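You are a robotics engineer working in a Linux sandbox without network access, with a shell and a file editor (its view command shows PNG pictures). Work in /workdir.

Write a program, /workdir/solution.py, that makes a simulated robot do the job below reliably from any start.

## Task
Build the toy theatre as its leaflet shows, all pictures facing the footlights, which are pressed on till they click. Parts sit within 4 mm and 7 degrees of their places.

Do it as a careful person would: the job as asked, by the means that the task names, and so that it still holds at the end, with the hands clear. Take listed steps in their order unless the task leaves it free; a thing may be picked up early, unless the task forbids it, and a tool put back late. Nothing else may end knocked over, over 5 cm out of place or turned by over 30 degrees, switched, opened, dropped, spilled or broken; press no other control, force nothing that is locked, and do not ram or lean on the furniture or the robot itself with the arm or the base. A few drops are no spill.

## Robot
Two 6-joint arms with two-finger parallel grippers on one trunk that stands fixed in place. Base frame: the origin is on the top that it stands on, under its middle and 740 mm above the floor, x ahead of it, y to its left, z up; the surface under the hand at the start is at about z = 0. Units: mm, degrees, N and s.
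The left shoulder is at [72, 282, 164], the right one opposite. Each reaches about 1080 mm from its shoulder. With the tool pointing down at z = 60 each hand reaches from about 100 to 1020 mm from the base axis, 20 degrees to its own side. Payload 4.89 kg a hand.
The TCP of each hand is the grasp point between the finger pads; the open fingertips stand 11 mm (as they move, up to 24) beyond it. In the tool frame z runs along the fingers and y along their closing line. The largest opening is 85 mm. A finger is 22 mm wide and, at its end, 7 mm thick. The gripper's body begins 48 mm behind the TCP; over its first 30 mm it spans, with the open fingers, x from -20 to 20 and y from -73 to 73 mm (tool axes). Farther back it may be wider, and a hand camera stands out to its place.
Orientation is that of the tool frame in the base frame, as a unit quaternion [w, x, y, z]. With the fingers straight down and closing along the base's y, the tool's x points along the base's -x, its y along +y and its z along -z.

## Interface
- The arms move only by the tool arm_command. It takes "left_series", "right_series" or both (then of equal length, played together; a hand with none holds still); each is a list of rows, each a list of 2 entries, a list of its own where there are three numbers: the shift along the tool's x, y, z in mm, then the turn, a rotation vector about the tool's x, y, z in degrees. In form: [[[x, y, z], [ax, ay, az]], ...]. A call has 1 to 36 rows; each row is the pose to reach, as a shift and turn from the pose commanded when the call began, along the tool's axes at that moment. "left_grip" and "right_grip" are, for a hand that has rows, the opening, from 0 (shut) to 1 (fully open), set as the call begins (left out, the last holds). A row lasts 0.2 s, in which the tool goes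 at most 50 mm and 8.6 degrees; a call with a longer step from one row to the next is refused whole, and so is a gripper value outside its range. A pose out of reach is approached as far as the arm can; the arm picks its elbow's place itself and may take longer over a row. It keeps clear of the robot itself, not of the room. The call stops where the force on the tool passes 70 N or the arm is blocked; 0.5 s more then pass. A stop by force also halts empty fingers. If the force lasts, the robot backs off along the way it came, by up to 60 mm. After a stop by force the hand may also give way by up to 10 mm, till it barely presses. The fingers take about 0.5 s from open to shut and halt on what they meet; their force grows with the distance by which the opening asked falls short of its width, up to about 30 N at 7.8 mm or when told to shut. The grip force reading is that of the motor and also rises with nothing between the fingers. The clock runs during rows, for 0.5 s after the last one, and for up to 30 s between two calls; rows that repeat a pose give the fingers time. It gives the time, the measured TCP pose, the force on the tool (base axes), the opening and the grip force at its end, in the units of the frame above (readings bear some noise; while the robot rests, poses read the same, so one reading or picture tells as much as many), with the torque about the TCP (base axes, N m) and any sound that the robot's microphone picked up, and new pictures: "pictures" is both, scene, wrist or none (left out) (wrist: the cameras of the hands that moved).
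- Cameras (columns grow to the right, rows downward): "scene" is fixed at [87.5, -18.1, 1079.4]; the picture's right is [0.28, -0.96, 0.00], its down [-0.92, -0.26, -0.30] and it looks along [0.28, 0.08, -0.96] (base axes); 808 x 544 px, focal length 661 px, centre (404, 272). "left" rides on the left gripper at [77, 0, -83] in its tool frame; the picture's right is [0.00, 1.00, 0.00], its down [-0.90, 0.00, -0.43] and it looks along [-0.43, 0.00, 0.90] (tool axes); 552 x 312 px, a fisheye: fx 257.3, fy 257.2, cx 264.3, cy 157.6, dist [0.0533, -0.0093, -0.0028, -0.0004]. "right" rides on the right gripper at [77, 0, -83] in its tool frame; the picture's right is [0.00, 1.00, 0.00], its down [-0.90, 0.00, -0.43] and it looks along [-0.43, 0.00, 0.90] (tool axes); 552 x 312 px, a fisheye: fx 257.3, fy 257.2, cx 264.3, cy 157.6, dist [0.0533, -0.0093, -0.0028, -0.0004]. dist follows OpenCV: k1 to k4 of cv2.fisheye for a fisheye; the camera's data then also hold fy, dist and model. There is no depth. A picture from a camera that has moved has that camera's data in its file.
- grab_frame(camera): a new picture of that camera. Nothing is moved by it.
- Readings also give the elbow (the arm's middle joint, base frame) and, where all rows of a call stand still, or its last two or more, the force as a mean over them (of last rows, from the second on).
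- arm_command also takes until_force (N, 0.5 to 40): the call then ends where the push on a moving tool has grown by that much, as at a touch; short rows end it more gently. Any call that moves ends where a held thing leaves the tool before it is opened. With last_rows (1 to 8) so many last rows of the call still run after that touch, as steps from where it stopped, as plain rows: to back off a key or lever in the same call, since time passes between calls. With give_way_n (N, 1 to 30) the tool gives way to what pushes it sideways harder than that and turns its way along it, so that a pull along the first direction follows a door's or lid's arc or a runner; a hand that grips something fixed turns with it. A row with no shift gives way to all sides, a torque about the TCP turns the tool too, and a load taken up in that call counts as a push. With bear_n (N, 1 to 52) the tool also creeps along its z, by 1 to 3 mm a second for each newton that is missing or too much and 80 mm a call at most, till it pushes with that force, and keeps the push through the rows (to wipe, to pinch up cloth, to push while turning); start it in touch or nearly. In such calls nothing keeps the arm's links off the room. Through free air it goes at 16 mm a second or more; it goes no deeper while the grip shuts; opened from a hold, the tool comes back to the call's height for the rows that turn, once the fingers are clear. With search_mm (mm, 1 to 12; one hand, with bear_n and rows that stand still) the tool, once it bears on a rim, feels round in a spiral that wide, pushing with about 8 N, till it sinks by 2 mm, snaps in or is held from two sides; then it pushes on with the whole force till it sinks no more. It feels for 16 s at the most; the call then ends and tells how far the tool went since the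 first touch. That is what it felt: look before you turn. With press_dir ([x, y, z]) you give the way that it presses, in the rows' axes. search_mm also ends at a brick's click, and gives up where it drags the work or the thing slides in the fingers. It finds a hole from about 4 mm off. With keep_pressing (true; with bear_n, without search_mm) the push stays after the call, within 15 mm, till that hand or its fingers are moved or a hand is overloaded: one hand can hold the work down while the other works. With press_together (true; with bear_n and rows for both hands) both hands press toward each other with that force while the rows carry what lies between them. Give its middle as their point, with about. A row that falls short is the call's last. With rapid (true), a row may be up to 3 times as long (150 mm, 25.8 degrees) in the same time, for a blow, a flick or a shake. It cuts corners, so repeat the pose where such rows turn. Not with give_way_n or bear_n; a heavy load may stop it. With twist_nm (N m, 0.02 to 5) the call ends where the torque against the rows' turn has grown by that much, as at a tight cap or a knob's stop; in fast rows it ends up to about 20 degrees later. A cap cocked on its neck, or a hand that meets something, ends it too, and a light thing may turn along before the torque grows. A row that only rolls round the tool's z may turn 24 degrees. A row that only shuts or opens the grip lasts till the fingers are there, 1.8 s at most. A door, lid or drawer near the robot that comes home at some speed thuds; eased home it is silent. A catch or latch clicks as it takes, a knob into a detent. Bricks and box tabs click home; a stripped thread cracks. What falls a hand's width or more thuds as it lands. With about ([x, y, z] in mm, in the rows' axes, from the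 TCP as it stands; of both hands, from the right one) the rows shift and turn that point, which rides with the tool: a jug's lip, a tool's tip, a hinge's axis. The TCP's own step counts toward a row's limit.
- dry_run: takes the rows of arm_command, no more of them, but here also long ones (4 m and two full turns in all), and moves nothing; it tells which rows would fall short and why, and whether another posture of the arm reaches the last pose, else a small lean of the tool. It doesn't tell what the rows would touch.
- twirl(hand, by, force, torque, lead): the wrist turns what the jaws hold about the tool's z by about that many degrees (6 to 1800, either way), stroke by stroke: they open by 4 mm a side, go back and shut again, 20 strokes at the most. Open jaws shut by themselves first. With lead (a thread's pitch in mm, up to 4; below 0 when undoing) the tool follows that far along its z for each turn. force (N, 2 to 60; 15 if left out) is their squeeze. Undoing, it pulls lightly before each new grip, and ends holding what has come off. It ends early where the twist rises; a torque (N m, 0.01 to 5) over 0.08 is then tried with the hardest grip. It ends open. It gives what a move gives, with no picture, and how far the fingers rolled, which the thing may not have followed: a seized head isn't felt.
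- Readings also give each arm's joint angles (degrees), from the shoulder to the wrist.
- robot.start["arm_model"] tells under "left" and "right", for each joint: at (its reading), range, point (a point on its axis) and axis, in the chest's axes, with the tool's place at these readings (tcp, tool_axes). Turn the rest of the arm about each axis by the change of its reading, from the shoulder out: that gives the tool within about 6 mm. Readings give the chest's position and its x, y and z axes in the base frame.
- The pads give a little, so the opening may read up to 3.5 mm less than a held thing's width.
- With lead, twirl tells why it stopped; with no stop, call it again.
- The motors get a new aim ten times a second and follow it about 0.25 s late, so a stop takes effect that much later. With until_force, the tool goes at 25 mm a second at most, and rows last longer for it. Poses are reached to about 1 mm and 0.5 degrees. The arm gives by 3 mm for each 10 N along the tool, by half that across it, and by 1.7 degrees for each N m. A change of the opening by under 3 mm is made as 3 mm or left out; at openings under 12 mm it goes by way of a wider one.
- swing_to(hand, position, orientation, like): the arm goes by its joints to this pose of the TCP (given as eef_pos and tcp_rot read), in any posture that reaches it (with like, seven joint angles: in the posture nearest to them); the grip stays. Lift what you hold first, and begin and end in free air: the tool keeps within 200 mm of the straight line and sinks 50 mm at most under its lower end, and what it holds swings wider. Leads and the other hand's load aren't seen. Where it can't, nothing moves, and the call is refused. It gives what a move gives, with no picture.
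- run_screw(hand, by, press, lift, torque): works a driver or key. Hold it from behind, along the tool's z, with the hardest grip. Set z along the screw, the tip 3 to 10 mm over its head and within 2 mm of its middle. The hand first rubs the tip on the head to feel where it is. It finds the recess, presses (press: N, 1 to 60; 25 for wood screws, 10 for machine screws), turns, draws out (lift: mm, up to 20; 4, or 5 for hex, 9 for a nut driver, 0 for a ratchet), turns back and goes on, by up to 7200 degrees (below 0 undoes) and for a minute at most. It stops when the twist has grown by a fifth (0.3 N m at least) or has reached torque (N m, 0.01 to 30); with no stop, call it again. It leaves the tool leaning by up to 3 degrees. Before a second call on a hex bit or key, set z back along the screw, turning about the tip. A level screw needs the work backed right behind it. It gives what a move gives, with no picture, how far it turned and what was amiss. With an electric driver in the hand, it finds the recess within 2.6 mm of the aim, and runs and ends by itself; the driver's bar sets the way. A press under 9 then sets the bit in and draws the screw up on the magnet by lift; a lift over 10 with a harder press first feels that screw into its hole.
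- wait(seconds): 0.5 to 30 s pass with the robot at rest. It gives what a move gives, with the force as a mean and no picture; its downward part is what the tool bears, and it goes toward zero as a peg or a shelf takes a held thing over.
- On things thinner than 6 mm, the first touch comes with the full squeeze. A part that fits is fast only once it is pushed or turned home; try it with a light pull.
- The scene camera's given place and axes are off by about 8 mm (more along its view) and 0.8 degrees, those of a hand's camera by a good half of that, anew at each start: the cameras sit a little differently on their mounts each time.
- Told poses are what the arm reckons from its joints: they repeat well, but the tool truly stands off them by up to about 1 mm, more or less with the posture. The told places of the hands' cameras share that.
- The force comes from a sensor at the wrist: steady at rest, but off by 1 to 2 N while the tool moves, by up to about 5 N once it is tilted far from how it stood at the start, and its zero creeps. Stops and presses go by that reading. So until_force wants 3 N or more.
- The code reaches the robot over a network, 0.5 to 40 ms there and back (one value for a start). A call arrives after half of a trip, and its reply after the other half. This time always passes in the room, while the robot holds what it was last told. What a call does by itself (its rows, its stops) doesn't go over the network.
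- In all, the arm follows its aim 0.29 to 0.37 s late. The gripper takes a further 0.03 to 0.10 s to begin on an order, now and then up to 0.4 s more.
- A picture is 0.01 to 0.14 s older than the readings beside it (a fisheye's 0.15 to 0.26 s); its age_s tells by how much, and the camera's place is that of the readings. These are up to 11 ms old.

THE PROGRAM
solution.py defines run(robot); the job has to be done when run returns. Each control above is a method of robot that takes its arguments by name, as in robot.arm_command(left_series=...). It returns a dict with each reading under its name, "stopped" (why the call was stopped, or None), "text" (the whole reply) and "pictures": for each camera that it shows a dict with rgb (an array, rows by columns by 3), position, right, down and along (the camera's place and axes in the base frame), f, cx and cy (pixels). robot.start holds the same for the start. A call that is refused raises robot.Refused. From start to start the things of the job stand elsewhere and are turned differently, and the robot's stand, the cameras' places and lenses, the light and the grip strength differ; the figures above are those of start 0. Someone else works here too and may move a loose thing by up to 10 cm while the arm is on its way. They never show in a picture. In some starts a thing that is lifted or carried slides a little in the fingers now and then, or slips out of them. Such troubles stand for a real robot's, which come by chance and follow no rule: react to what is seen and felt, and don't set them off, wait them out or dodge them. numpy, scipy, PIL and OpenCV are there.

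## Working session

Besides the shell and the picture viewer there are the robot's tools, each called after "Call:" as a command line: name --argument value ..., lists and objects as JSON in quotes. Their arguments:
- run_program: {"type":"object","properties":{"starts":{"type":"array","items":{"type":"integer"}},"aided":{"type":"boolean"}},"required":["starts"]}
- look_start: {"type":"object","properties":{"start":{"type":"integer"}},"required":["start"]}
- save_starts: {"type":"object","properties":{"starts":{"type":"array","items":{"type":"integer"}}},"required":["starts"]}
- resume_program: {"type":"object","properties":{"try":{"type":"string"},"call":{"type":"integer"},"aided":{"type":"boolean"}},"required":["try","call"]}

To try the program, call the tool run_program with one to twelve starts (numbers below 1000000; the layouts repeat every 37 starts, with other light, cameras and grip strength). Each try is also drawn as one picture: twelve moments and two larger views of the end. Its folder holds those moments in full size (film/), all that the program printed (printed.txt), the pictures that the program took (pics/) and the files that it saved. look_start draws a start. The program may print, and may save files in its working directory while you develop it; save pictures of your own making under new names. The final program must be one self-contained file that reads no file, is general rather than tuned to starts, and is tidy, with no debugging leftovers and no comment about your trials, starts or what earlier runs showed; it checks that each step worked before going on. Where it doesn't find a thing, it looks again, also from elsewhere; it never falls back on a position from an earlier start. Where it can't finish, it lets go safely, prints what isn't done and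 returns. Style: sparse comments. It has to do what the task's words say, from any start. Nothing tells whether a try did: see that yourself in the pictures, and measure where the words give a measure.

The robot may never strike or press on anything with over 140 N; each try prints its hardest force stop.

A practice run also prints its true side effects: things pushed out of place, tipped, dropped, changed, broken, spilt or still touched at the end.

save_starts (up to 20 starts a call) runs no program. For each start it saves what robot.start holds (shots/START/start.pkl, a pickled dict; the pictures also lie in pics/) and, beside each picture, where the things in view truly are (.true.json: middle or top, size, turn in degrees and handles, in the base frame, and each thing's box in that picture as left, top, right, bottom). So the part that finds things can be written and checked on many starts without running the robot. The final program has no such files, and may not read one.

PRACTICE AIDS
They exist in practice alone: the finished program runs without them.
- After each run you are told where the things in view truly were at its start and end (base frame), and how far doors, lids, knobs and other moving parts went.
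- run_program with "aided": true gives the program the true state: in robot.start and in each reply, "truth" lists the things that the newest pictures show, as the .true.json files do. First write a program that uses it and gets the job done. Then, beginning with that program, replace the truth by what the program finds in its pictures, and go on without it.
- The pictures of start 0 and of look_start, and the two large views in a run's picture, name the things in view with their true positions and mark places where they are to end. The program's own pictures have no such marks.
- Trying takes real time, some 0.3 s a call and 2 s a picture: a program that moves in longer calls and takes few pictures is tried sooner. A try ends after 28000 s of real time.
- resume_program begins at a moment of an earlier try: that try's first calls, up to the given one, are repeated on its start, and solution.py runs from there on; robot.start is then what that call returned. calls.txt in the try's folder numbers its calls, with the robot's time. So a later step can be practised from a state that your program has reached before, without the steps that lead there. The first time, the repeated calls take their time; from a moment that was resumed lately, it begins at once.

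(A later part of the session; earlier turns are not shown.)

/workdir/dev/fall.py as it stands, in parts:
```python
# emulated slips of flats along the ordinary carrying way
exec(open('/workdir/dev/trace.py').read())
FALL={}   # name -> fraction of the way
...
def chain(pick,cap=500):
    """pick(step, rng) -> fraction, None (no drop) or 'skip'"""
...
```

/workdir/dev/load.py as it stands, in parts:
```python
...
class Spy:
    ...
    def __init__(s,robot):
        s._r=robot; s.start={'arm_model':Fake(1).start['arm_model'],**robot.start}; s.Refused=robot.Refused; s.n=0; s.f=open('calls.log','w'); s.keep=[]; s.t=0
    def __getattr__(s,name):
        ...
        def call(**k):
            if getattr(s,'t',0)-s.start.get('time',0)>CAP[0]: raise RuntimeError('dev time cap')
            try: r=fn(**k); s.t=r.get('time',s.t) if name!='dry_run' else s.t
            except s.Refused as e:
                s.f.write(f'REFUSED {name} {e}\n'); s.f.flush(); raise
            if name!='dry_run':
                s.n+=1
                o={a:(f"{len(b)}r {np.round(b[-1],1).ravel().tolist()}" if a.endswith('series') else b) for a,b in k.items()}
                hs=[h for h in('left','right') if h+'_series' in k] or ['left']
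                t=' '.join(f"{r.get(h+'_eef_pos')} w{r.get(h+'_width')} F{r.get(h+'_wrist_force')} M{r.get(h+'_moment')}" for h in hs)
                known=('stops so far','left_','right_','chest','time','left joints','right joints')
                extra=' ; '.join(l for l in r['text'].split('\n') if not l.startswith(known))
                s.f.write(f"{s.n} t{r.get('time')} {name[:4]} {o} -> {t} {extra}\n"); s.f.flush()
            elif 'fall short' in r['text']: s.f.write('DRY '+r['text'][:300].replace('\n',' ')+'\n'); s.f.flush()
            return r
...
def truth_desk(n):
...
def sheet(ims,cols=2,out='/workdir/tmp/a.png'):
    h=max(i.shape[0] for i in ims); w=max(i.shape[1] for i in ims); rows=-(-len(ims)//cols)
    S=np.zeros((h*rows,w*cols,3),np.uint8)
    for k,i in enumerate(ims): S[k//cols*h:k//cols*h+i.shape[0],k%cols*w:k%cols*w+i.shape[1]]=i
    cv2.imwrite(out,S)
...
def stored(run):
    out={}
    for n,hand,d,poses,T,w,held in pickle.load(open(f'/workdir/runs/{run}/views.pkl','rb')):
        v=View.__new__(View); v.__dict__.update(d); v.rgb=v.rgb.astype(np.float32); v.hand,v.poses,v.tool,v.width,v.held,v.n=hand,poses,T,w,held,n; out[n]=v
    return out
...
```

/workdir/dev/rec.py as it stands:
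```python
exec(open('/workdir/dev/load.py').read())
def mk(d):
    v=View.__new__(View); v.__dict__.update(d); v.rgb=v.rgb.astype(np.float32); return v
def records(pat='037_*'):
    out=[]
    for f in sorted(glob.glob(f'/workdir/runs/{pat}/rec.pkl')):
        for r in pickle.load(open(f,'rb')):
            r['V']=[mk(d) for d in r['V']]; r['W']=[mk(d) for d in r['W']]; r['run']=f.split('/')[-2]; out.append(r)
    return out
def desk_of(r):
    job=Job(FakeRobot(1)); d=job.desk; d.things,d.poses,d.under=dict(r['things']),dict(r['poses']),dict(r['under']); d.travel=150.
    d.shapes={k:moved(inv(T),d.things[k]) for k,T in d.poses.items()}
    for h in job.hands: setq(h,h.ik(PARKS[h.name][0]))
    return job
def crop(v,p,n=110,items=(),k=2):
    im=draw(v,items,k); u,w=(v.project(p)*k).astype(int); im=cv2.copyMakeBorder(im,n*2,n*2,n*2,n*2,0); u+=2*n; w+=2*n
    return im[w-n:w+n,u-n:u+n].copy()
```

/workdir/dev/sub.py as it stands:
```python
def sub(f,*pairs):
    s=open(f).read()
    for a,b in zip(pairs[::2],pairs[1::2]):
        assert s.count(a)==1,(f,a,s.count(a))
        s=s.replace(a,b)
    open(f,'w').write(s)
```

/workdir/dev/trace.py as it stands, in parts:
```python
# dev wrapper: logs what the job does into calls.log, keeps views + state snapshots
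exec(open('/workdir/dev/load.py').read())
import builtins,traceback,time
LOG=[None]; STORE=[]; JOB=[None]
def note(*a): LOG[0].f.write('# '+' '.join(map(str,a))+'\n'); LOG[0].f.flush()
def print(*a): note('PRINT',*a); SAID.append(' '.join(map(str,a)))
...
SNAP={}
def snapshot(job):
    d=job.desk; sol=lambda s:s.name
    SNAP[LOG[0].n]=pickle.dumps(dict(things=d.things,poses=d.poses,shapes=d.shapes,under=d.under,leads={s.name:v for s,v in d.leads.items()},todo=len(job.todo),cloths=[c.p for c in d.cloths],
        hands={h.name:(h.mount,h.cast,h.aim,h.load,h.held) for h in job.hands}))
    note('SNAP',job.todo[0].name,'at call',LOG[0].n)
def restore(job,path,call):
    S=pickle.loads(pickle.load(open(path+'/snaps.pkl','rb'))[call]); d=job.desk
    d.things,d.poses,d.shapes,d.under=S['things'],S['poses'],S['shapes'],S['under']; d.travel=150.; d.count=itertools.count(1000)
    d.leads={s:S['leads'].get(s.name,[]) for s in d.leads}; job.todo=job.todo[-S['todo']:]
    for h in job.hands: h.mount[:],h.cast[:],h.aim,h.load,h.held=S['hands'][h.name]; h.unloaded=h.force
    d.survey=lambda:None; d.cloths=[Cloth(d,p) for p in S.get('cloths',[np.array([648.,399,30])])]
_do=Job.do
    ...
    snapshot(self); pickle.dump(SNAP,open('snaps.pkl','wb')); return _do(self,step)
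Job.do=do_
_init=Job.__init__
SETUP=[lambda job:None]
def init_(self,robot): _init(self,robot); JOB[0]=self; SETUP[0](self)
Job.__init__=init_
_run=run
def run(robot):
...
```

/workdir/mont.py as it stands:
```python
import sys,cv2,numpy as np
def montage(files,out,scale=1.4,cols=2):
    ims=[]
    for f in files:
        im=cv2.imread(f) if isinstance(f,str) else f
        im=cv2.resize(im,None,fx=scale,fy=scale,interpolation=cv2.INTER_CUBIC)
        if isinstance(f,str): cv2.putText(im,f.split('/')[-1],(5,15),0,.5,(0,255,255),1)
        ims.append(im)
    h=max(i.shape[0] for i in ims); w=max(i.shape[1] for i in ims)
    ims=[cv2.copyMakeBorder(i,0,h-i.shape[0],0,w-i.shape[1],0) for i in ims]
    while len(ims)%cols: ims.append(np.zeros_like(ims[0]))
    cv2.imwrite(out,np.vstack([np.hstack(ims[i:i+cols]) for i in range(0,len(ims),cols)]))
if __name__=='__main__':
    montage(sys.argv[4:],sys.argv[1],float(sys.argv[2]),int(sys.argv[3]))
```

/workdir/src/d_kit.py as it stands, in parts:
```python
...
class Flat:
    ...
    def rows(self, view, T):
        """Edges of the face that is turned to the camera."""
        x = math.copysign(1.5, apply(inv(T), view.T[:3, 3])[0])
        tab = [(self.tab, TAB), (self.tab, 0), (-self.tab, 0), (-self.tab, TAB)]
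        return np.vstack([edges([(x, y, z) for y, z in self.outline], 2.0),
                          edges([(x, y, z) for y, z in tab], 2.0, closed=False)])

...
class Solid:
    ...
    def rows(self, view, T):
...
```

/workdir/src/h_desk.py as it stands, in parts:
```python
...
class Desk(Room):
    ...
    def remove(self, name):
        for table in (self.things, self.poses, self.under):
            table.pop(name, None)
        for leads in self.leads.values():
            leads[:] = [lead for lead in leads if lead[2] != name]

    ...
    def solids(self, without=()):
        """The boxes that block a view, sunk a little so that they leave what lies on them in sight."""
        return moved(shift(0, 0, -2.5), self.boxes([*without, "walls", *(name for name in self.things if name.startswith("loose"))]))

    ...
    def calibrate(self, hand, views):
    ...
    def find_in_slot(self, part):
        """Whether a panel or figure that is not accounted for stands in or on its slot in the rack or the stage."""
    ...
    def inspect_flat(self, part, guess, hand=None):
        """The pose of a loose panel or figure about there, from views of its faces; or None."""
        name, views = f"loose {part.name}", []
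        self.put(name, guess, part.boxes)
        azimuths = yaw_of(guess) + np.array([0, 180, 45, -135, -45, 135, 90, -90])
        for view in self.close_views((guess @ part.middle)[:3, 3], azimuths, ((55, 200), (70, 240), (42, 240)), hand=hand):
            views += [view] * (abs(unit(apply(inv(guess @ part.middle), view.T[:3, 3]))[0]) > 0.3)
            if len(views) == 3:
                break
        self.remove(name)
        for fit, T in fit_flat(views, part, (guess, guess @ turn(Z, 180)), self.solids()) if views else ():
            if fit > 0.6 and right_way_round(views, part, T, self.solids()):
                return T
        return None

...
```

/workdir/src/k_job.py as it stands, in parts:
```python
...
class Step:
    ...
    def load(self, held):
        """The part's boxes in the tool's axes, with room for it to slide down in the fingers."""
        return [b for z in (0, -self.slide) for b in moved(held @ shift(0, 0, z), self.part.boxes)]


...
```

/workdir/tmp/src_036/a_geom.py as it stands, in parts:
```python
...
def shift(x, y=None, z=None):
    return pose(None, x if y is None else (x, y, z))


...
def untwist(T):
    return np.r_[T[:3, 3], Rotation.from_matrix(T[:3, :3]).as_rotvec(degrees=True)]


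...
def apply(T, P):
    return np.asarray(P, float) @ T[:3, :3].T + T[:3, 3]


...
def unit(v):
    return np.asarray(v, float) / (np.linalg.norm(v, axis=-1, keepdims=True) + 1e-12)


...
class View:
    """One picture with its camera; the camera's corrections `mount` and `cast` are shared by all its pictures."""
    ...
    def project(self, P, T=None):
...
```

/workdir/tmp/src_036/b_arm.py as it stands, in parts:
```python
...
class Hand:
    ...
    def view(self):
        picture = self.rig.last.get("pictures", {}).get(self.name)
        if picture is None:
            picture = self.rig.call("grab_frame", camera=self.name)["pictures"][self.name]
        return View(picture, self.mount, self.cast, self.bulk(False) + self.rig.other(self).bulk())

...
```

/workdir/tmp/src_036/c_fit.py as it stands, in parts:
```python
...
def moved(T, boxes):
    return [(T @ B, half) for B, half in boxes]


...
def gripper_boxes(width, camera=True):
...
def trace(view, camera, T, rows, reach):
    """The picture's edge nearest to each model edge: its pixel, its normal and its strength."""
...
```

```bash
cd /workdir; cat > /tmp/e2.py <<'EOF'
exec(open('/workdir/dev/sub.py').read())
sub('src/h_desk.py','''            views += [view] * (abs(unit(apply(inv(guess @ part.middle), view.T[:3, 3]))[0]) > 0.3)
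            if len(views) == 3:''','''            if abs(unit(apply(inv(guess @ part.middle), view.T[:3, 3]))[0]) > 0.3:
                views.append(view)
            if len(views) == 3:''')
sub('dev/load.py',"            try: r=fn(**k);","            s.all+=name!='grab_frame'\n            try: r=fn(**k);","s.keep=[];","s.keep=[]; s.all=0;")
sub('dev/trace.py',"note('SNAP',job.todo[0].name,'at call',LOG[0].n)","note('SNAP',job.todo[0].name,'at call',LOG[0].n,'=',LOG[0].all)","cloths=[c.p for c in d.cloths],","cloths=[c.p for c in d.cloths],near=job.near,",
"    d.survey=lambda:None;","    job.near=S.get('near'); d.survey=lambda:None;",
"Job.do=do_\n","Job.do=do_\n_ff=Job.fetch_fallen\ndef ff_(self,step):\n    snapshot(self); pickle.dump(SNAP,open('snaps.pkl','wb')); return _ff(self,step)\nJob.fetch_fallen=ff_\n")
EOF
python /tmp/e2.py; grep -n "DROPPED" runs/038_start3/calls.log; tail -3 runs/038_start3/calls.txt; tail -32 runs/038_start3/calls.log | cut -c1-170
```

```text
65:# DROPPED T(348.3,120.4,160.2|y86.9 t180) T(348.2,120.3,119.3|y-3.1 t0)
74 136.7 s arm_command
75 151.1 s dry_run
76 152.8 s arm_command
40 t117.4 arm_ {'left_series': '10r [-90.2, 38.2, -80.9, 1.6, 14.2, 45.1]', 'pictures': 'wrist'} -> [315.5, 109.9, 221.7] w0.0 F[-0.5, 0.0, -0.4] M[0.01, -0.05, 0.01] 
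41 t121.0 arm_ {'left_series': '14r [-33.8, 33.9, -3.3, -8.7, 0.0, 89.6]', 'pictures': 'wrist'} -> [349.4, 144.0, 221.9] w0.0 F[-0.4, -0.2, 0.5] M[0.03, -0.04, 0.02] 
42 t126.1 arm_ {'left_series': '21r [-59.2, 0.4, -5.2, 13.2, -2.7, -157.1]'} -> [349.7, 84.6, 221.2] w0.0 F[0.4, 0.0, -0.7] M[-0.02, 0.07, 0.0] 
43 t127.8 arm_ {'left_series': '5r [8.0, -2.9, 0.1, 0.2, 1.4, -22.5]', 'pictures': 'wrist'} -> [349.9, 76.4, 221.8] w0.0 F[-0.4, 0.3, 0.2] M[-0.06, -0.04, 0.03] 
44 t132.9 arm_ {'left_series': '21r [-20.0, -20.6, -1.4, -3.8, -5.5, 162.1]'} -> [370.3, 96.1, 221.5] w0.0 F[-0.4, -0.4, -0.1] M[0.06, -0.05, 0.01] 
45 t136.7 arm_ {'left_series': '16r [9.0, 16.8, -0.3, -0.5, 3.6, 108.0]', 'pictures': 'wrist'} -> [383.3, 110.4, 221.2] w0.0 F[-0.6, -0.5, 0.1] M[0.04, -0.08, 0.01] 
# fit_flat => 16v
46 t152.8 arm_ {'left_series': '5r [-34.5, -11.5, 102.1, -0.0, -15.0, -0.3]', 'pictures': 'wrist'} -> [358.5, 121.0, 117.0] w0.0 F[-0.7, 0.1, 0.1] M[-0.01, -0.08, 0.02] 
# Traceback (most recent call last):
  File "<string>", line 78, in run
  File "/workdir/src/k_job.py", line 453, in run
    job.build()
    ~~~~~~~~~^^
  File "<string>", line 36, in build
  File "<string>", line 69, in do_
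  File "/workdir/src/k_job.py", line 70, in do
    self.fetch(step)
    ~~~~~~~~~~^^^^^^
  File "/workdir/src/k_job.py", line 121, in fetch
    self.fetch_fallen(step)
    ~~~~~~~~~~~~~~~~~^^^^^^
  File "/workdir/src/k_job.py", line 228, in fetch_fallen
    found = self.desk.find_fallen(part, self.near)
  File "<string>", line 22, in g
  File "/workdir/src/h_desk.py", line 279, in find_fallen
    T = self.inspect_flat(part, guess)
  File "<string>", line 22, in g
  File "/workdir/src/h_desk.py", line 290, in inspect_flat
    views += [view] * (abs(unit(apply(inv(guess @ part.middle), view.T[:3, 3]))[0]) > 0.3)
             ~~~~~~~^~~~~~~~~~~~~~~~~~~~~~~~~~~~~~~~~~~~~~~~~~~~~~~~~~~~~~~~~~~~~~~~~~~~~~
TypeError: can't multiply sequence by non-int of type 'numpy.bool'
```

Call:
run_program --starts '[3]'

```text
start 3: the program ran to its end; ended at 396 s after 199 calls; force stops 0; side effects: none; picture: runs/039_start3/film.png
truly, at the start (base frame, mm): theatre stage middle [358.0, 44.0, 14.0], turned -94.0 degrees; waves panel middle [291.0, 279.0, 27.0], turned -90.0 degrees; sailing boat figure middle [403.0, -293.0, 44.0], turned -88.0 degrees; whale figure middle [400.0, -194.0, 37.0], turned -88.0 degrees; lighthouse figure middle [472.0, -231.0, 58.0], turned -88.0 degrees; houses panel middle [361.0, 279.0, 41.0], turned -90.0 degrees; fir tree figure middle [474.0, -301.0, 59.0], turned -88.0 degrees; clock tower figure middle [469.0, -161.0, 60.0], turned -88.0 degrees; hills panel middle [431.0, 279.0, 54.0], turned -90.0 degrees; sky panel middle [503.0, 279.0, 68.0], turned -90.0 degrees; pillar middle [406.0, -388.0, 77.0], turned -88.0 degrees; finial middle [203.0, 356.0, 16.0], turned -9.0 degrees; pillar middle [476.0, -386.0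, 77.0], turned -88.0 degrees; finial middle [222.0, 475.0, 16.0], turned 34.0 degrees; theatre header middle [277.0, -220.0, 30.0], turned -33.0 degrees; footlight middle [154.0, 324.0, 9.0], turned 163.0 degrees
truly, at the end (base frame, mm): theatre stage middle [360.0, 45.0, 14.0], turned -94.0 degrees; waves panel middle [307.0, 49.0, 25.0], turned -94.0 degrees; sailing boat figure middle [331.0, 88.0, 42.0], turned -94.0 degrees; whale figure middle [400.0, -194.0, 37.0], turned -88.0 degrees; lighthouse figure middle [472.0, -231.0, 58.0], turned -88.0 degrees; houses panel middle [361.0, 279.0, 41.0], turned -90.0 degrees; fir tree figure middle [474.0, -301.0, 59.0], turned -88.0 degrees; clock tower figure middle [469.0, -161.0, 60.0], turned -88.0 degrees; hills panel middle [431.0, 279.0, 54.0], turned -90.0 degrees; sky panel middle [503.0, 279.0, 68.0], turned -90.0 degrees; pillar middle [406.0, -388.0, 77.0], turned -88.0 degrees; finial middle [203.0, 356.0, 16.0], turned -9.0 degrees; pillar middle [476.0, -386.0, 77.0], turned -88.0 degrees; finial middle [222.0, 475.0, 16.0], turned 34.0 degrees; theatre header middle [277.0, -220.0, 30.0], turned -33.0 degrees; footlight middle [328.0, 477.0, 18.0], turned 150.0 degrees
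waves 0.7 ok 146; boat 0.8 ok 178
waves: it has slipped out of the left hand | boat: it has slipped out of the right hand | The theatre is built.
```

```bash
cd /workdir; cat > dev/short.py <<'EOF'
import re,sys
run,pat=sys.argv[1],sys.argv[2]; n=int(sys.argv[3]); skip=int(sys.argv[4]) if len(sys.argv)>4 else 0
L=open(f'/workdir/runs/{run}/calls.log').read().split('\n')
k=[i for i,l in enumerate(L) if re.search(pat,l)][skip]
for l in L[k:k+n]:
    l=re.sub(r" arm_ \{'(l|r)\w+_series': '(\d+r) \[.*?\]'",r' \1\2',l); l=re.sub(r' M\[.*?\]','',l).replace("'",'').replace(', pictures: wrist',' P').replace('}','').replace(', ',',')
    print(l[:150])
EOF
python dev/short.py 039_start3 "find_fallen" 48 0; echo; python dev/short.py 039_start3 "find_fallen" 50 1
```

```text
# find_fallen waves [349.3 109.6 160.7] => T(348.1,119.9,20.4|y-2.8 t0)
52 t175.1 l10r -> [420.1,380.1,300.0] w0.0 F[-0.1,-0.2,-0.4] 
53 t180.7 l15r,left_grip: 0.2 P -> [348.0,119.9,105.8] w16.7 F[-0.3,-0.2,0.7] 
# refine 1v T(348.1,119.9,20.4|y-2.8 t0) => [T(348.1,119.0,20.0|y-2.8 t0) 0.74]
54 t181.6 l1r -> [348.2,118.7,105.5] w16.7 F[-0.4,0.0,0.8] 
# line_up left waves T(348.1,119.9,20.4|y-2.8 t0) T(-0.0,0.0,40.5|y90.0 t180) 3.00 => T(348.1,119.0,20.0|y-2.8 t0)
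# > seize left waves None T(348.1,119.0,60.5|y87.2 t180)
55 t184.0 l9r,until_force: 8 -> [347.9,118.9,60.6] w16.7 F[-0.7,-0.2,0.5] 
56 t184.9 l1r -> [347.9,118.9,60.7] w16.7 F[-0.4,-0.3,0.7] 
57 t186.6 l4r,left_grip: 0.0 -> [347.9,118.9,60.7] w2.9 F[-0.6,-0.3,0.6] 
58 t189.1 l9r -> [347.4,118.9,113.5] w2.9 F[-0.2,-0.2,0.0] 
# > insert left waves
59 t190.8 l5r P -> [346.5,46.9,106.4] w2.9 F[0.1,0.0,0.2] 
# refit . stage => 1.00
60 t191.9 l2r -> [307.0,47.4,106.4] w2.9 F[0.2,-0.7,-0.1] 
61 t193.6 l5r,until_force: 10 P -> [307.1,47.4,95.9] w2.9 F[0.2,-0.4,0.4] 
#    err [0.2,0.1,48.2,-0.0,-0.0,0.3]
# refit . stage => 1.00
62 t194.5 l1r -> [310.2,47.1,94.0] w2.9 F[-0.7,-0.6,0.6] 
63 t199.2 l20r,until_force: 16 -> [311.1,46.7,60.7] w2.9 F[-2.7,2.4,13.7] 
#    err [4.2,-0.2,13.0,-0.0,0.0,-0.2]
64 t200.1 l1r -> [309.8,46.4,64.4] w2.9 F[-0.3,-0.3,0.4] 
65 t201.0 l1r -> [307.4,47.4,64.5] w2.9 F[0.0,-0.2,0.4] 
66 t202.5 l11r,until_force: 4 -> [306.9,47.4,59.2] w3.2 F[-0.5,-0.2,-0.2] stopped in row 5 (left hand): the force on the tool changed by as much as wa
#    err [-0.2,0.2,11.5,-0.1,0.2,-0.2]
67 t206.8 l18r,press_dir: [-0.001,0.0,1.0],bear_n: 4 -> [307.0,47.0,49.9] w2.9 F[0.0,-0.3,0.4] 
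#    err [0.0,-0.2,2.2,-0.0,0.0,-0.2]
68 t208.1 l4r,until_force: 5 -> [307.2,47.2,47.7] w2.9 F[-0.1,-0.8,1.1] stopped in row 4 (left hand): the force on the tool changed by as much as was 
#    err [0.2,0.0,0.0,-0.0,0.0,-0.2]
69 t209.8 l4r,left_grip: 0.16470588235294117 -> [307.2,47.3,47.6] w14.0 F[-0.3,-0.6,0.6] 
70 t211.5 l5r P -> [307.2,47.0,88.1] w14.0 F[-0.7,-0.6,0.3] 
# refit . stage => 1.00
71 t215.3 l15r P -> [283.4,48.0,130.3] w14.0 F[0.2,-0.6,-0.2] 
# refine 1v T(308.2,48.0,7.0|y-4.4 t0) => [T(307.5,48.0,6.8|y-4.3 t1) 0.99]
# confirm left waves => True
# SNAP boat at call 71 = 107
72 t218.5 l12r -> [419.0,380.2,300.2] w14.0 F[-0.4,-0.6,0.0] 
73 t222.2 r14r,right_grip: 0.18823529411764706 P -> [403.3,-293.2,164.8] w15.7 F[-0.2,0.2,0.8] 
# refit . figures => 0.84
74 t223.1 r1r -> [403.2,-292.7,164.9] w15.7 F[0.2,0.2,0.6] 
75 t226.0 r11r,until_force: 10 P -> [403.4,-292.3,123.0] w15.7 F[-0.4,0.3,0.4] 
# refit . figures => 0.86
# > take right boat boat T(403.0,-293.1,58.0|y-88.3 t180)
76 t226.9 r1r -> [403.3,-292.3,123.0] w15.7 F[-0.3,0.1,0.1] 
77 t227.8 r1r -> [403.0,-293.1,122.9] w15.7 F[-0.5,0.2,0.4] 
# > seize right boat boat T(403.0,-293.1,58.0|y-88.3 t180)
78 t231.0 r13r,until_force: 8 -> [403.3,-293.1,58.0] w15.7 F[-0.2,0.0,0.0] 
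79 t231.9 r1r -> [403.1,-293.1,57.9] w15.7 F[-0.3,0.0,0.1] 

# find_fallen boat [401.   33.4 137.7] => T(406.7,14.6,21.4|y39.1 t90)
103 t316.2 l15r -> [420.0,380.1,300.0] w14.0 F[-0.1,-0.6,0.7] 
104 t321.8 l15r,left_grip: 0.4235294117647059 P -> [407.0,14.3,70.8] w36.0 F[0.0,-0.2,0.5] 
# refine 1v T(406.7,14.6,21.4|y39.1 t90) => [T(407.0,14.8,21.3|y39.1 t90) 0.87]
105 t322.7 l1r -> [407.1,14.4,70.9] w36.0 F[0.1,0.0,0.2] 
# line_up left boat T(406.7,14.6,21.4|y39.1 t90) T(23.1,0.0,-0.0|y0.0 t90) 22.00 => T(407.0,14.8,21.3|y39.1 t90)
106 t324.1 l3r,until_force: 8 -> [407.3,14.8,52.4] w36.0 F[-0.5,-0.3,0.8] 
107 t326.6 l9r,until_force: 3 -> [407.4,14.7,43.1] w36.0 F[-0.4,-0.8,1.2] stopped in row 9 (left hand): the force on the tool changed by as much as wa
# > seize left boat None T(407.1,14.8,44.4|y176.5 t180)
108 t327.5 l1r,until_force: 8 -> [407.4,14.6,44.0] w36.0 F[-0.3,-0.3,0.8] 
109 t328.3 l1r -> [407.4,14.6,44.0] w36.0 F[0.0,-0.2,0.6] 
110 t330.0 l4r,left_grip: 0.0 -> [407.4,14.6,44.2] w22.0 F[-0.3,-0.6,1.6] 
111 t332.5 l9r -> [406.9,15.2,97.6] w22.0 F[-0.2,-0.2,0.0] 
# > pass_on left
112 t336.2 l14r -> [270.2,92.0,191.0] w22.0 F[-1.7,-0.2,-1.4] 
113 t339.8 r14r P -> [269.5,26.7,293.9] w0.0 F[0.1,-0.2,0.3] 
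114 t342.4 r9r P -> [323.1,-2.0,312.6] w0.0 F[-1.2,0.4,0.6] 
115 t346.2 r15r P -> [216.3,-2.5,312.5] w0.0 F[0.4,0.7,-0.1] 
116 t351.9 r24r P -> [345.0,51.2,313.2] w0.0 F[-0.7,-0.7,0.6] 
# fit_flat => [[0.86 T(272.6,74.9,179.2|y-91.8 t49)] [0.86 T(272.6,74.9,179.2|y88.2 t49)]]
# right_way_round => .
# right_way_round => .
# inspect_flat boat T(270.2,75.5,175.1|y90.0 t45) => T(272.6,74.9,179.2|y88.2 t49)
117 t354.7 r10r,right_grip: 0.2 P -> [267.3,-14.6,257.6] w16.7 F[-0.5,1.4,1.4] 
# refine 1v T(272.6,74.9,179.2|y88.2 t49) => [T(272.4,75.1,179.1|y88.2 t49) 0.47]
118 t355.6 r1r -> [267.3,-14.6,257.6] w16.7 F[-0.6,1.2,1.4] 
# line_up right boat T(272.6,74.9,179.2|y88.2 t49) T(-0.0,-0.0,72.0|y-90.0 t180) 3.00 => T(272.4,75.1,179.1|y88.2 t49)
# > seize right boat None T(269.4,21.0,226.5|y-2.6 t131)
119 t358.3 r10r,until_force: 8 -> [269.6,21.3,226.0] w16.7 F[-1.2,1.0,1.3] 
120 t359.2 r1r -> [269.5,21.3,225.9] w16.7 F[-0.8,0.9,1.4] 
121 t360.9 r4r,right_grip: 0.0 -> [269.5,21.0,226.1] w3.2 F[-1.1,-0.1,1.5] 
122 t362.5 l4r,left_grip: 0.4235294117647059 -> [270.4,92.3,191.1] w36.0 F[-2.4,-0.5,-1.0] 
123 t364.2 l5r -> [269.6,142.2,240.2] w36.0 F[-1.9,-0.9,-0.7] 
124 t367.8 l14r -> [419.3,380.5,300.0] w36.0 F[-0.3,-0.5,0.4] 
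# > insert right boat
125 t372.1 r17r P -> [373.0,85.4,153.2] w3.2 F[-0.4,-0.2,0.4] 
# refit . stage => 1.00
126 t373.4 r3r -> [332.8,86.9,153.1] w3.2 F[-0.1,-0.2,-0.3] 
127 t375.7 r8r,until_force: 10 P -> [332.9,86.6,126.7] w3.2 F[-0.1,0.1,0.5] 
#    err [0.5,0.4,48.0,0.2,-0.2,-0.2]
# refit . stage => 0.92
128 t376.6 r1r -> [336.1,86.6,124.7] w3.2 F[0.0,0.0,0.3] 
129 t381.3 r19r,until_force: 16 -> [336.7,88.1,92.2] w3.2 F[0.1,2.6,11.2] 
#    err [4.1,1.9,13.5,0.1,-0.1,0.2]
130 t382.1 r1r -> [335.9,86.7,96.2] w3.2 F[0.0,0.0,-0.6] 
131 t383.0 r1r -> [332.7,86.7,96.6] w3.2 F[0.0,0.3,0.0] 
132 t385.8 r11r,until_force: 4 -> [332.6,86.8,79.0] w3.2 F[-0.4,-0.1,1.1] stopped in row 11 (right hand): the force on the tool changed by as much as 
#    err [-0.1,-0.3,-0.2,-0.4,0.1,0.2]
133 t387.5 r4r,right_grip: 0.16470588235294117 -> [332.6,86.8,79.0] w14.0 F[-0.1,0.0,0.2] 
134 t389.2 r5r P -> [332.6,86.7,122.5] w14.0 F[-0.1,0.0,-0.5] 
```

```bash
cd /workdir; cat > dev/f6.py <<'EOF'
exec(open('/workdir/dev/rec.py').read())
run='036_start113'; job=truth_desk(2); d=job.desk; h=job.rig.right
def pic(n):
    j=json.load(open(f'/workdir/runs/{run}/pics/{n}_right.json')); j['rgb']=cv2.imread(f'/workdir/runs/{run}/pics/{n}_right.png')[...,::-1]
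    v=View(j,h.mount,h.cast); v.blockers=moved(v.told@inv(CAMERA),gripper_boxes(0,False)); return v
ns=[f.split('/')[-1][:3] for f in sorted(glob.glob(f'/workdir/runs/{run}/pics/*_right.png'))]; print(ns[:10])
V=[pic(n) for n in ns[1:7]]; m,st,sh=calibrate(V,d.poses['stage'],d.solids(['stage'])); h.mount[:]=m; print(m.round(1),sh)
for n in ('waves','whale','boat','houses','lighthouse','hills','clock tower','fir tree'): d.remove(n)
views=[pic('305'),pic('307')]; d.close_views=lambda *a,**k:iter(views); part=FLATS['fir tree']
_r=refine
def refine(views,T,rows,*a,**k):
    o=_r(views,T,rows,*a,**k)
    if callable(rows): print(untwist(inv(d.poses['figures']@shift(*part.stored,9))@o[0]).round(1),round(o[1],2))
    return o
print(d.find_in_slot(part)); T=d.poses[part.name]
sheet([crop(v,apply(T,(0,0,50)),200,[(v.project(apply(T,part.rows(v,T)[:,:3])),(0,0,255))],4) for v in views])
EOF
python dev/f6.py
```

```text
['000', '004', '006', '026', '028', '031', '033', '137', '139', '147']
[-4.4 -0.7 -0.8 -0.1  0.4  0. ] 0.9225199131064447
[-1.   0.1  0.1 -1.2  2.8  0.1] 0.33
[0.1 0.4 2.6 7.5 0.8 0.2] 0.84
[-1.1 -1.6  0.8 -5.9  2.1 -0.3] 0.41
[0.1 0.5 2.7 7.6 0.8 0.3] 0.83
[ 0.2 -3.7  3.7 -9.  -0.8 -0.1] 0.33
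[ 0.  -1.2  9.3  0.5 -2.9 -0.4] 0.3
[-0.2 -1.2 13.5 -1.5 -0.1  0.3] 0.39
[ 4.9  2.8 15.   0.3  2.7  0. ] 0.26
[-5.1 -1.2 13.3  1.3 -1.1 -0.4] 0.3
True
```

View /workdir/tmp/a.png

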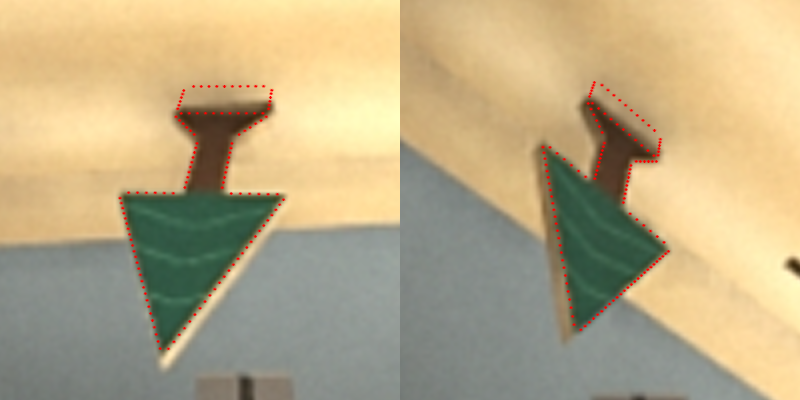

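```bash
cd /workdir; cat > solution.py <<'EOF'
exec(open('/workdir/dev/fall.py').read())
A={'whale':0.25,'houses':0.85,'lighthouse':0.6,'hills':0.4,'fir tree':0.95,'sky':0.7}
B={'waves':0.3,'boat':0.5,'hills':0.9,'clock tower':0.75,'fir tree':0.2,'sky':0.3}
chain(lambda s,rng:(A if LOG[0].start['left_eef_pos'][1]<KEY else B).get(s.name),cap=450)
KEY=0
EOF
python - <<'EOF'
import pickle
for n in (5,9,21,30): print(n,pickle.load(open(f'/workdir/shots/{n}/start.pkl','rb'))['left_eef_pos'])
EOF
```

```text
5 [543.5, 139.3, 264.8]
9 [609.9, 149.8, 295.4]
21 [562.3, 326.2, 345.8]
30 [571.5, 268.4, 244.1]
```

```bash
cd /workdir; sed -i 's/^KEY=0/KEY=200/' solution.py
```

```text
(no output)
```

Call:
run_program --starts '[5,30]'

```text
start 5: the program ran to its end; ended at 573 s after 275 calls; force stops 0; side effects: none; picture: runs/040_start5/film.png
truly, at the start (base frame, mm): theatre stage middle [286.0, -16.0, 14.0], turned -90.0 degrees; waves panel middle [241.0, 229.0, 27.0], turned -90.0 degrees; sailing boat figure middle [345.0, -342.0, 44.0], turned -95.0 degrees; whale figure middle [354.0, -243.0, 37.0], turned -95.0 degrees; lighthouse figure middle [420.0, -288.0, 58.0], turned -95.0 degrees; houses panel middle [311.0, 229.0, 41.0], turned -90.0 degrees; fir tree figure middle [414.0, -358.0, 59.0], turned -95.0 degrees; clock tower figure middle [426.0, -218.0, 60.0], turned -95.0 degrees; hills panel middle [381.0, 229.0, 54.0], turned -90.0 degrees; sky panel middle [453.0, 229.0, 68.0], turned -90.0 degrees; pillar middle [337.0, -436.0, 77.0], turned -95.0 degrees; finial middle [449.0, 474.0, 16.0], turned 145.0 degrees; pillar middle [407.0, -442.0, 77.0], turned -95.0 degrees; finial middle [298.0, 415.0, 25.0], turned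 -48.0 degrees; theatre header middle [224.0, -290.0, 30.0], turned -108.0 degrees; footlight middle [346.0, 468.0, 9.0], turned -130.0 degrees
truly, at the end (base frame, mm): theatre stage middle [288.0, -16.0, 14.0], turned -90.0 degrees; waves panel middle [235.0, -16.0, 25.0], turned -90.0 degrees; sailing boat figure middle [346.0, -342.0, 44.0], turned -95.0 degrees; whale figure middle [406.0, -149.0, 7.0], turned -96.0 degrees; lighthouse figure middle [421.0, -288.0, 58.0], turned -95.0 degrees; houses panel middle [311.0, 229.0, 41.0], turned -90.0 degrees; fir tree figure middle [414.0, -358.0, 59.0], turned -95.0 degrees; clock tower figure middle [427.0, -219.0, 60.0], turned -95.0 degrees; hills panel middle [381.0, 229.0, 54.0], turned -90.0 degrees; sky panel middle [453.0, 229.0, 68.0], turned -90.0 degrees; pillar middle [337.0, -437.0, 77.0], turned -95.0 degrees; finial middle [449.0, 474.0, 16.0], turned 145.0 degrees; finial middle [298.0, 415.0, 25.0], turned -48.0 degrees; theatre header middle [225.0, -290.0, 30.0], turned -108.0 degrees; footlight middle [346.0, 468.0, 9.0], turned -130.0 degrees; footlight middle [216.0, 234.0, 18.0], turned 88.0 degrees
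o not close on it | whale: the fingers do not close on it | tattr(self.robot, name)(**arguments)
  File "<string>", line 28, in call
RuntimeError: dev time cap

start 30: the program ran to its end; ended at 628 s after 303 calls; force stops 0; side effects: none; picture: runs/040_start30/film.png
truly, at the start (base frame, mm): theatre stage middle [318.0, 41.0, 14.0], turned -90.0 degrees; waves panel middle [291.0, 279.0, 27.0], turned -90.0 degrees; sailing boat figure middle [412.0, -285.0, 44.0], turned -89.0 degrees; whale figure middle [411.0, -186.0, 37.0], turned -89.0 degrees; lighthouse figure middle [481.0, -224.0, 58.0], turned -89.0 degrees; houses panel middle [361.0, 279.0, 41.0], turned -90.0 degrees; fir tree figure middle [482.0, -294.0, 59.0], turned -89.0 degrees; clock tower figure middle [480.0, -154.0, 60.0], turned -89.0 degrees; hills panel middle [431.0, 279.0, 54.0], turned -90.0 degrees; sky panel middle [503.0, 279.0, 68.0], turned -90.0 degrees; pillar middle [414.0, -380.0, 77.0], turned -89.0 degrees; finial middle [321.0, 383.0, 25.0], turned -46.0 degrees; pillar middle [484.0, -379.0, 77.0], turned -89.0 degrees; finial middle [443.0, 511.0, 16.0], turned 146.0 degrees; theatre header middle [250.0, -335.0, 30.0], turned 29.0 degrees; footlight middle [189.0, 375.0, 9.0], turned -122.0 degrees
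truly, at the end (base frame, mm): theatre stage middle [317.0, 41.0, 14.0], turned -90.0 degrees; waves panel middle [265.0, 42.0, 25.0], turned -90.0 degrees; sailing boat figure middle [377.0, -93.0, 7.0], turned -69.0 degrees; whale figure middle [287.0, 15.0, 35.0], turned -90.0 degrees; lighthouse figure middle [481.0, -224.0, 58.0], turned -89.0 degrees; houses panel middle [361.0, 279.0, 41.0], turned -90.0 degrees; fir tree figure middle [482.0, -294.0, 59.0], turned -89.0 degrees; clock tower figure middle [480.0, -154.0, 60.0], turned -89.0 degrees; hills panel middle [431.0, 279.0, 54.0], turned -90.0 degrees; sky panel middle [503.0, 279.0, 68.0], turned -90.0 degrees; pillar middle [413.0, -380.0, 77.0], turned -89.0 degrees; finial middle [321.0, 383.0, 25.0], turned -46.0 degrees; pillar middle [483.0, -379.0, 77.0], turned -89.0 degrees; finial middle [443.0, 511.0, 16.0], turned 146.0 degrees; theatre header middle [250.0, -335.0, 30.0], turned 29.0 degrees; footlight middle [189.0, 375.0, 9.0], turned -122.0 degrees
waves 0.3 ok 142; whale None ok 48; boat 0.5 FAIL no hand can take it where it lies
re it lies | boat: no hand can take it where it lies | boat: no hand can take it where it lies | boat: no hand can take it where it lies | The theatre is built.
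```

```bash
cd /workdir; python dev/short.py 040_start5 "find_fallen" 14 0; python dev/short.py 040_start5 "find_fallen" 14 1;  grep -n "find_fallen\|SNAP\|PRINT" runs/040_start5/calls.log runs/040_start30/calls.log | cut -c1-150
```

```text
# find_fallen whale [ 347.4 -165.9  126.7] => T(375.1,-152.4,8.1|y-93.2 t91)
74 t219.0 r9r -> [399.6,-280.0,300.0] w0.0 F[0.1,-0.8,-0.2] 
75 t225.2 r21r,right_grip: 0.7103770706068783 -> [407.3,-145.2,157.2] w60.8 F[0.1,-0.8,0.3] 
76 t227.1 r6r,right_grip: 0.7103770706068783 P -> [404.2,-137.9,52.6] w60.8 F[0.3,-0.7,0.2] 
# refine 1v T(375.1,-152.4,8.1|y-93.2 t91) => [T(375.3,-152.4,8.7|y-93.2 t91) 0.89]
77 t228.0 r1r -> [404.2,-137.9,52.7] w60.8 F[0.3,-0.6,0.4] 
# line_up right whale T(375.1,-152.4,8.1|y-93.2 t91) T(-20.6,3.9,29.2|y-90.0 t90) 46.38 => T(375.3,-152.4,8.7|y-93.2 t91)
78 t229.4 r3r,until_force: 8 -> [404.1,-141.8,35.8] w60.8 F[0.6,-0.3,0.1] 
79 t231.8 r10r,until_force: 3 -> [404.4,-143.3,26.5] w60.8 F[0.4,-0.2,0.5] stopped in row 9 (right hand): the force on the tool changed by as much as 
# > seize right whale None T(404.5,-142.8,29.5|y-12.3 t169)
80 t232.7 r1r,until_force: 8 -> [404.7,-142.7,29.4] w60.8 F[-0.2,-1.0,-0.2] 
81 t233.5 r1r -> [404.8,-142.8,29.3] w60.8 F[-0.1,-0.8,-0.2] 
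82 t235.6 r4r,right_grip: 0.0 -> [405.2,-142.9,31.2] w0.0 F[-0.5,-0.5,4.5] 
83 t237.9 r4r,right_grip: 0.7152941176470587 -> [405.3,-142.8,31.1] w60.4 F[0.3,-0.5,0.5] 
# find_fallen whale [ 403.06 -151.23    7.55] => T(374.8,-151.9,7.6|y-91.1 t90)
102 t313.9 r9r -> [399.7,-279.9,299.8] w60.4 F[-0.5,0.4,0.2] 
103 t318.3 r11r,right_grip: 0.710377070606878 P -> [402.3,-137.6,52.7] w60.4 F[0.0,-0.1,0.1] 
# refine 1v T(374.8,-151.9,7.6|y-91.1 t90) => [T(374.9,-151.8,8.1|y-91.1 t90) 0.88]
104 t319.2 r1r -> [402.2,-137.7,52.7] w60.4 F[-0.1,-0.5,0.0] 
# line_up right whale T(374.8,-151.9,7.6|y-91.1 t90) T(-20.6,4.3,27.8|y90.0 t90) 46.38 => T(374.9,-151.8,8.1|y-91.1 t90)
105 t320.6 r3r,until_force: 8 -> [402.4,-141.0,34.7] w60.4 F[-0.5,0.0,-0.1] 
106 t323.0 r10r,until_force: 3 -> [402.2,-142.9,26.2] w60.4 F[0.0,-0.3,0.6] stopped in row 9 (right hand): the force on the tool changed by as much as
# > seize right whale None T(402.7,-142.3,29.1|y166.5 t168)
107 t323.9 r1r,until_force: 8 -> [402.6,-141.8,29.3] w60.4 F[0.1,-0.1,-0.4] 
108 t324.8 r1r -> [402.6,-141.9,29.3] w60.4 F[0.2,-0.4,-0.3] 
109 t326.9 r4r,right_grip: 0.0 -> [402.9,-141.8,31.3] w0.0 F[-1.0,-1.2,8.3] 
110 t329.6 r4r,right_grip: 0.7105882352941176 -> [402.7,-141.7,31.6] w60.8 F[0.1,-0.1,0.0] 
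# PRINT whale: the fingers do not close on it
runs/040_start5/calls.log:49:# SNAP waves at call 23 = 42
runs/040_start5/calls.log:86:# SNAP whale at call 44 = 66
runs/040_start5/calls.log:105:# PRINT whale: it has slipped out of the right hand
runs/040_start5/calls.log:136:# SNAP whale at call 62 = 92
runs/040_start5/calls.log:152:# find_fallen whale [ 347.4 -165.9  126.7] => T(375.1,-152.4,8.1|y-93.2 t91)
runs/040_start5/calls.log:166:# PRINT whale: the fingers do not close on it
runs/040_start5/calls.log:198:# SNAP whale at call 90 = 135
runs/040_start5/calls.log:214:# find_fallen whale [ 403.06 -151.23    7.55] => T(374.8,-151.9,7.6|y-91.1 t90)
runs/040_start5/calls.log:227:# PRINT whale: the fingers do not close on it
runs/040_start5/calls.log:258:# SNAP whale at call 116 = 176
runs/040_start5/calls.log:274:# find_fallen whale [ 402.8  -151.35    7.32] => T(374.0,-150.9,7.6|y-91.6 t90)
runs/040_start5/calls.log:287:# PRINT whale: the fingers do not close on it
runs/040_start5/calls.log:318:# SNAP whale at call 142 = 217
runs/040_start5/calls.log:334:# find_fallen whale [ 402.03 -150.9     7.39] => T(380.4,-145.8,6.8|y-92.3 t89)
runs/040_start5/calls.log:347:# PRINT whale: the fingers do not close on it
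runs/040_start5/calls.log:378:# SNAP whale at call 168 = 258
runs/040_start5/calls.log:405:    found = self.desk.find_fallen(part, self.near)
runs/040_start5/calls.log:407:  File "/workdir/src/h_desk.py", line 279, in find_fallen
runs/040_start30/calls.log:49:# SNAP waves at call 23 = 42
runs/040_start30/calls.log:67:# PRINT waves: it has slipped out of the left hand
runs/040_start30/calls.log:97:# SNAP waves at call 39 = 64
runs/040_start30/calls.log:114:# find_fallen waves [321.3 178.3 130.6] => T(316.0,206.9,21.1|y0.1 t10)
runs/040_start30/calls.log:145:# SNAP whale at call 69 = 105
runs/040_start30/calls.log:183:# SNAP boat at call 91 = 131
runs/040_start30/calls.log:202:# PRINT boat: it has slipped out of the right hand
runs/040_start30/calls.log:233:# SNAP boat at call 109 = 156
runs/040_start30/calls.log:251:# find_fallen boat [403.7 -58.3 161.1] => T(410.8,-79.9,3.5|y90.9 t85)
runs/040_start30/calls.log:253:# PRINT boat: no hand can take it where it lies
runs/040_start30/calls.log:283:# SNAP boat at call 128 = 189
runs/040_start30/calls.log:300:# find_fallen boat [378.   -91.73   6.82] => T(410.6,-79.8,3.5|y90.6 t85)
runs/040_start30/calls.log:302:# PRINT boat: no hand can take it where it lies
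runs/040_start30/calls.log:332:# SNAP boat at call 145 = 220
runs/040_start30/calls.log:348:# find_fallen boat [377.89 -91.69   6.72] => T(410.6,-79.9,3.4|y91.0 t85)
runs/040_start30/calls.log:350:# PRINT boat: no hand can take it where it lies
runs/040_start30/calls.log:380:# SNAP boat at call 162 = 251
runs/040_start30/calls.log:397:# find_fallen boat [377.85 -91.76   6.65] => T(410.8,-79.7,3.7|y90.6 t85)
runs/040_start30/calls.log:399:# PRINT boat: no hand can take it where it lies
runs/040_start30/calls.log:429:# SNAP boat at call 179 = 282
runs/040_start30/calls.log:446:# find_fallen boat [378.02 -91.54   6.97] => T(410.8,-79.8,3.5|y91.2 t85)
runs/040_start30/calls.log:448:# PRINT boat: no hand can take it where it lies
runs/040_start30/calls.log:450:# PRINT The theatre is built.
```

```bash
cd /workdir; cat > dev/f7.py <<'EOF'
exec(open('/workdir/dev/rec.py').read())
ims=[]
for run,ns,p in (('040_start5',(71,72,73,76),(404,-149,7)),('040_start30',(116,117,118,119),(378,-92,7))):
    V=stored(run)
    for n in ns:
        n=min(V,key=lambda k:abs(k-n)); ims.append(crop(V[n],np.array(p,float),160,k=2.5))
sheet(ims,4)
EOF
python dev/f7.py
```

```text
(no output)
```

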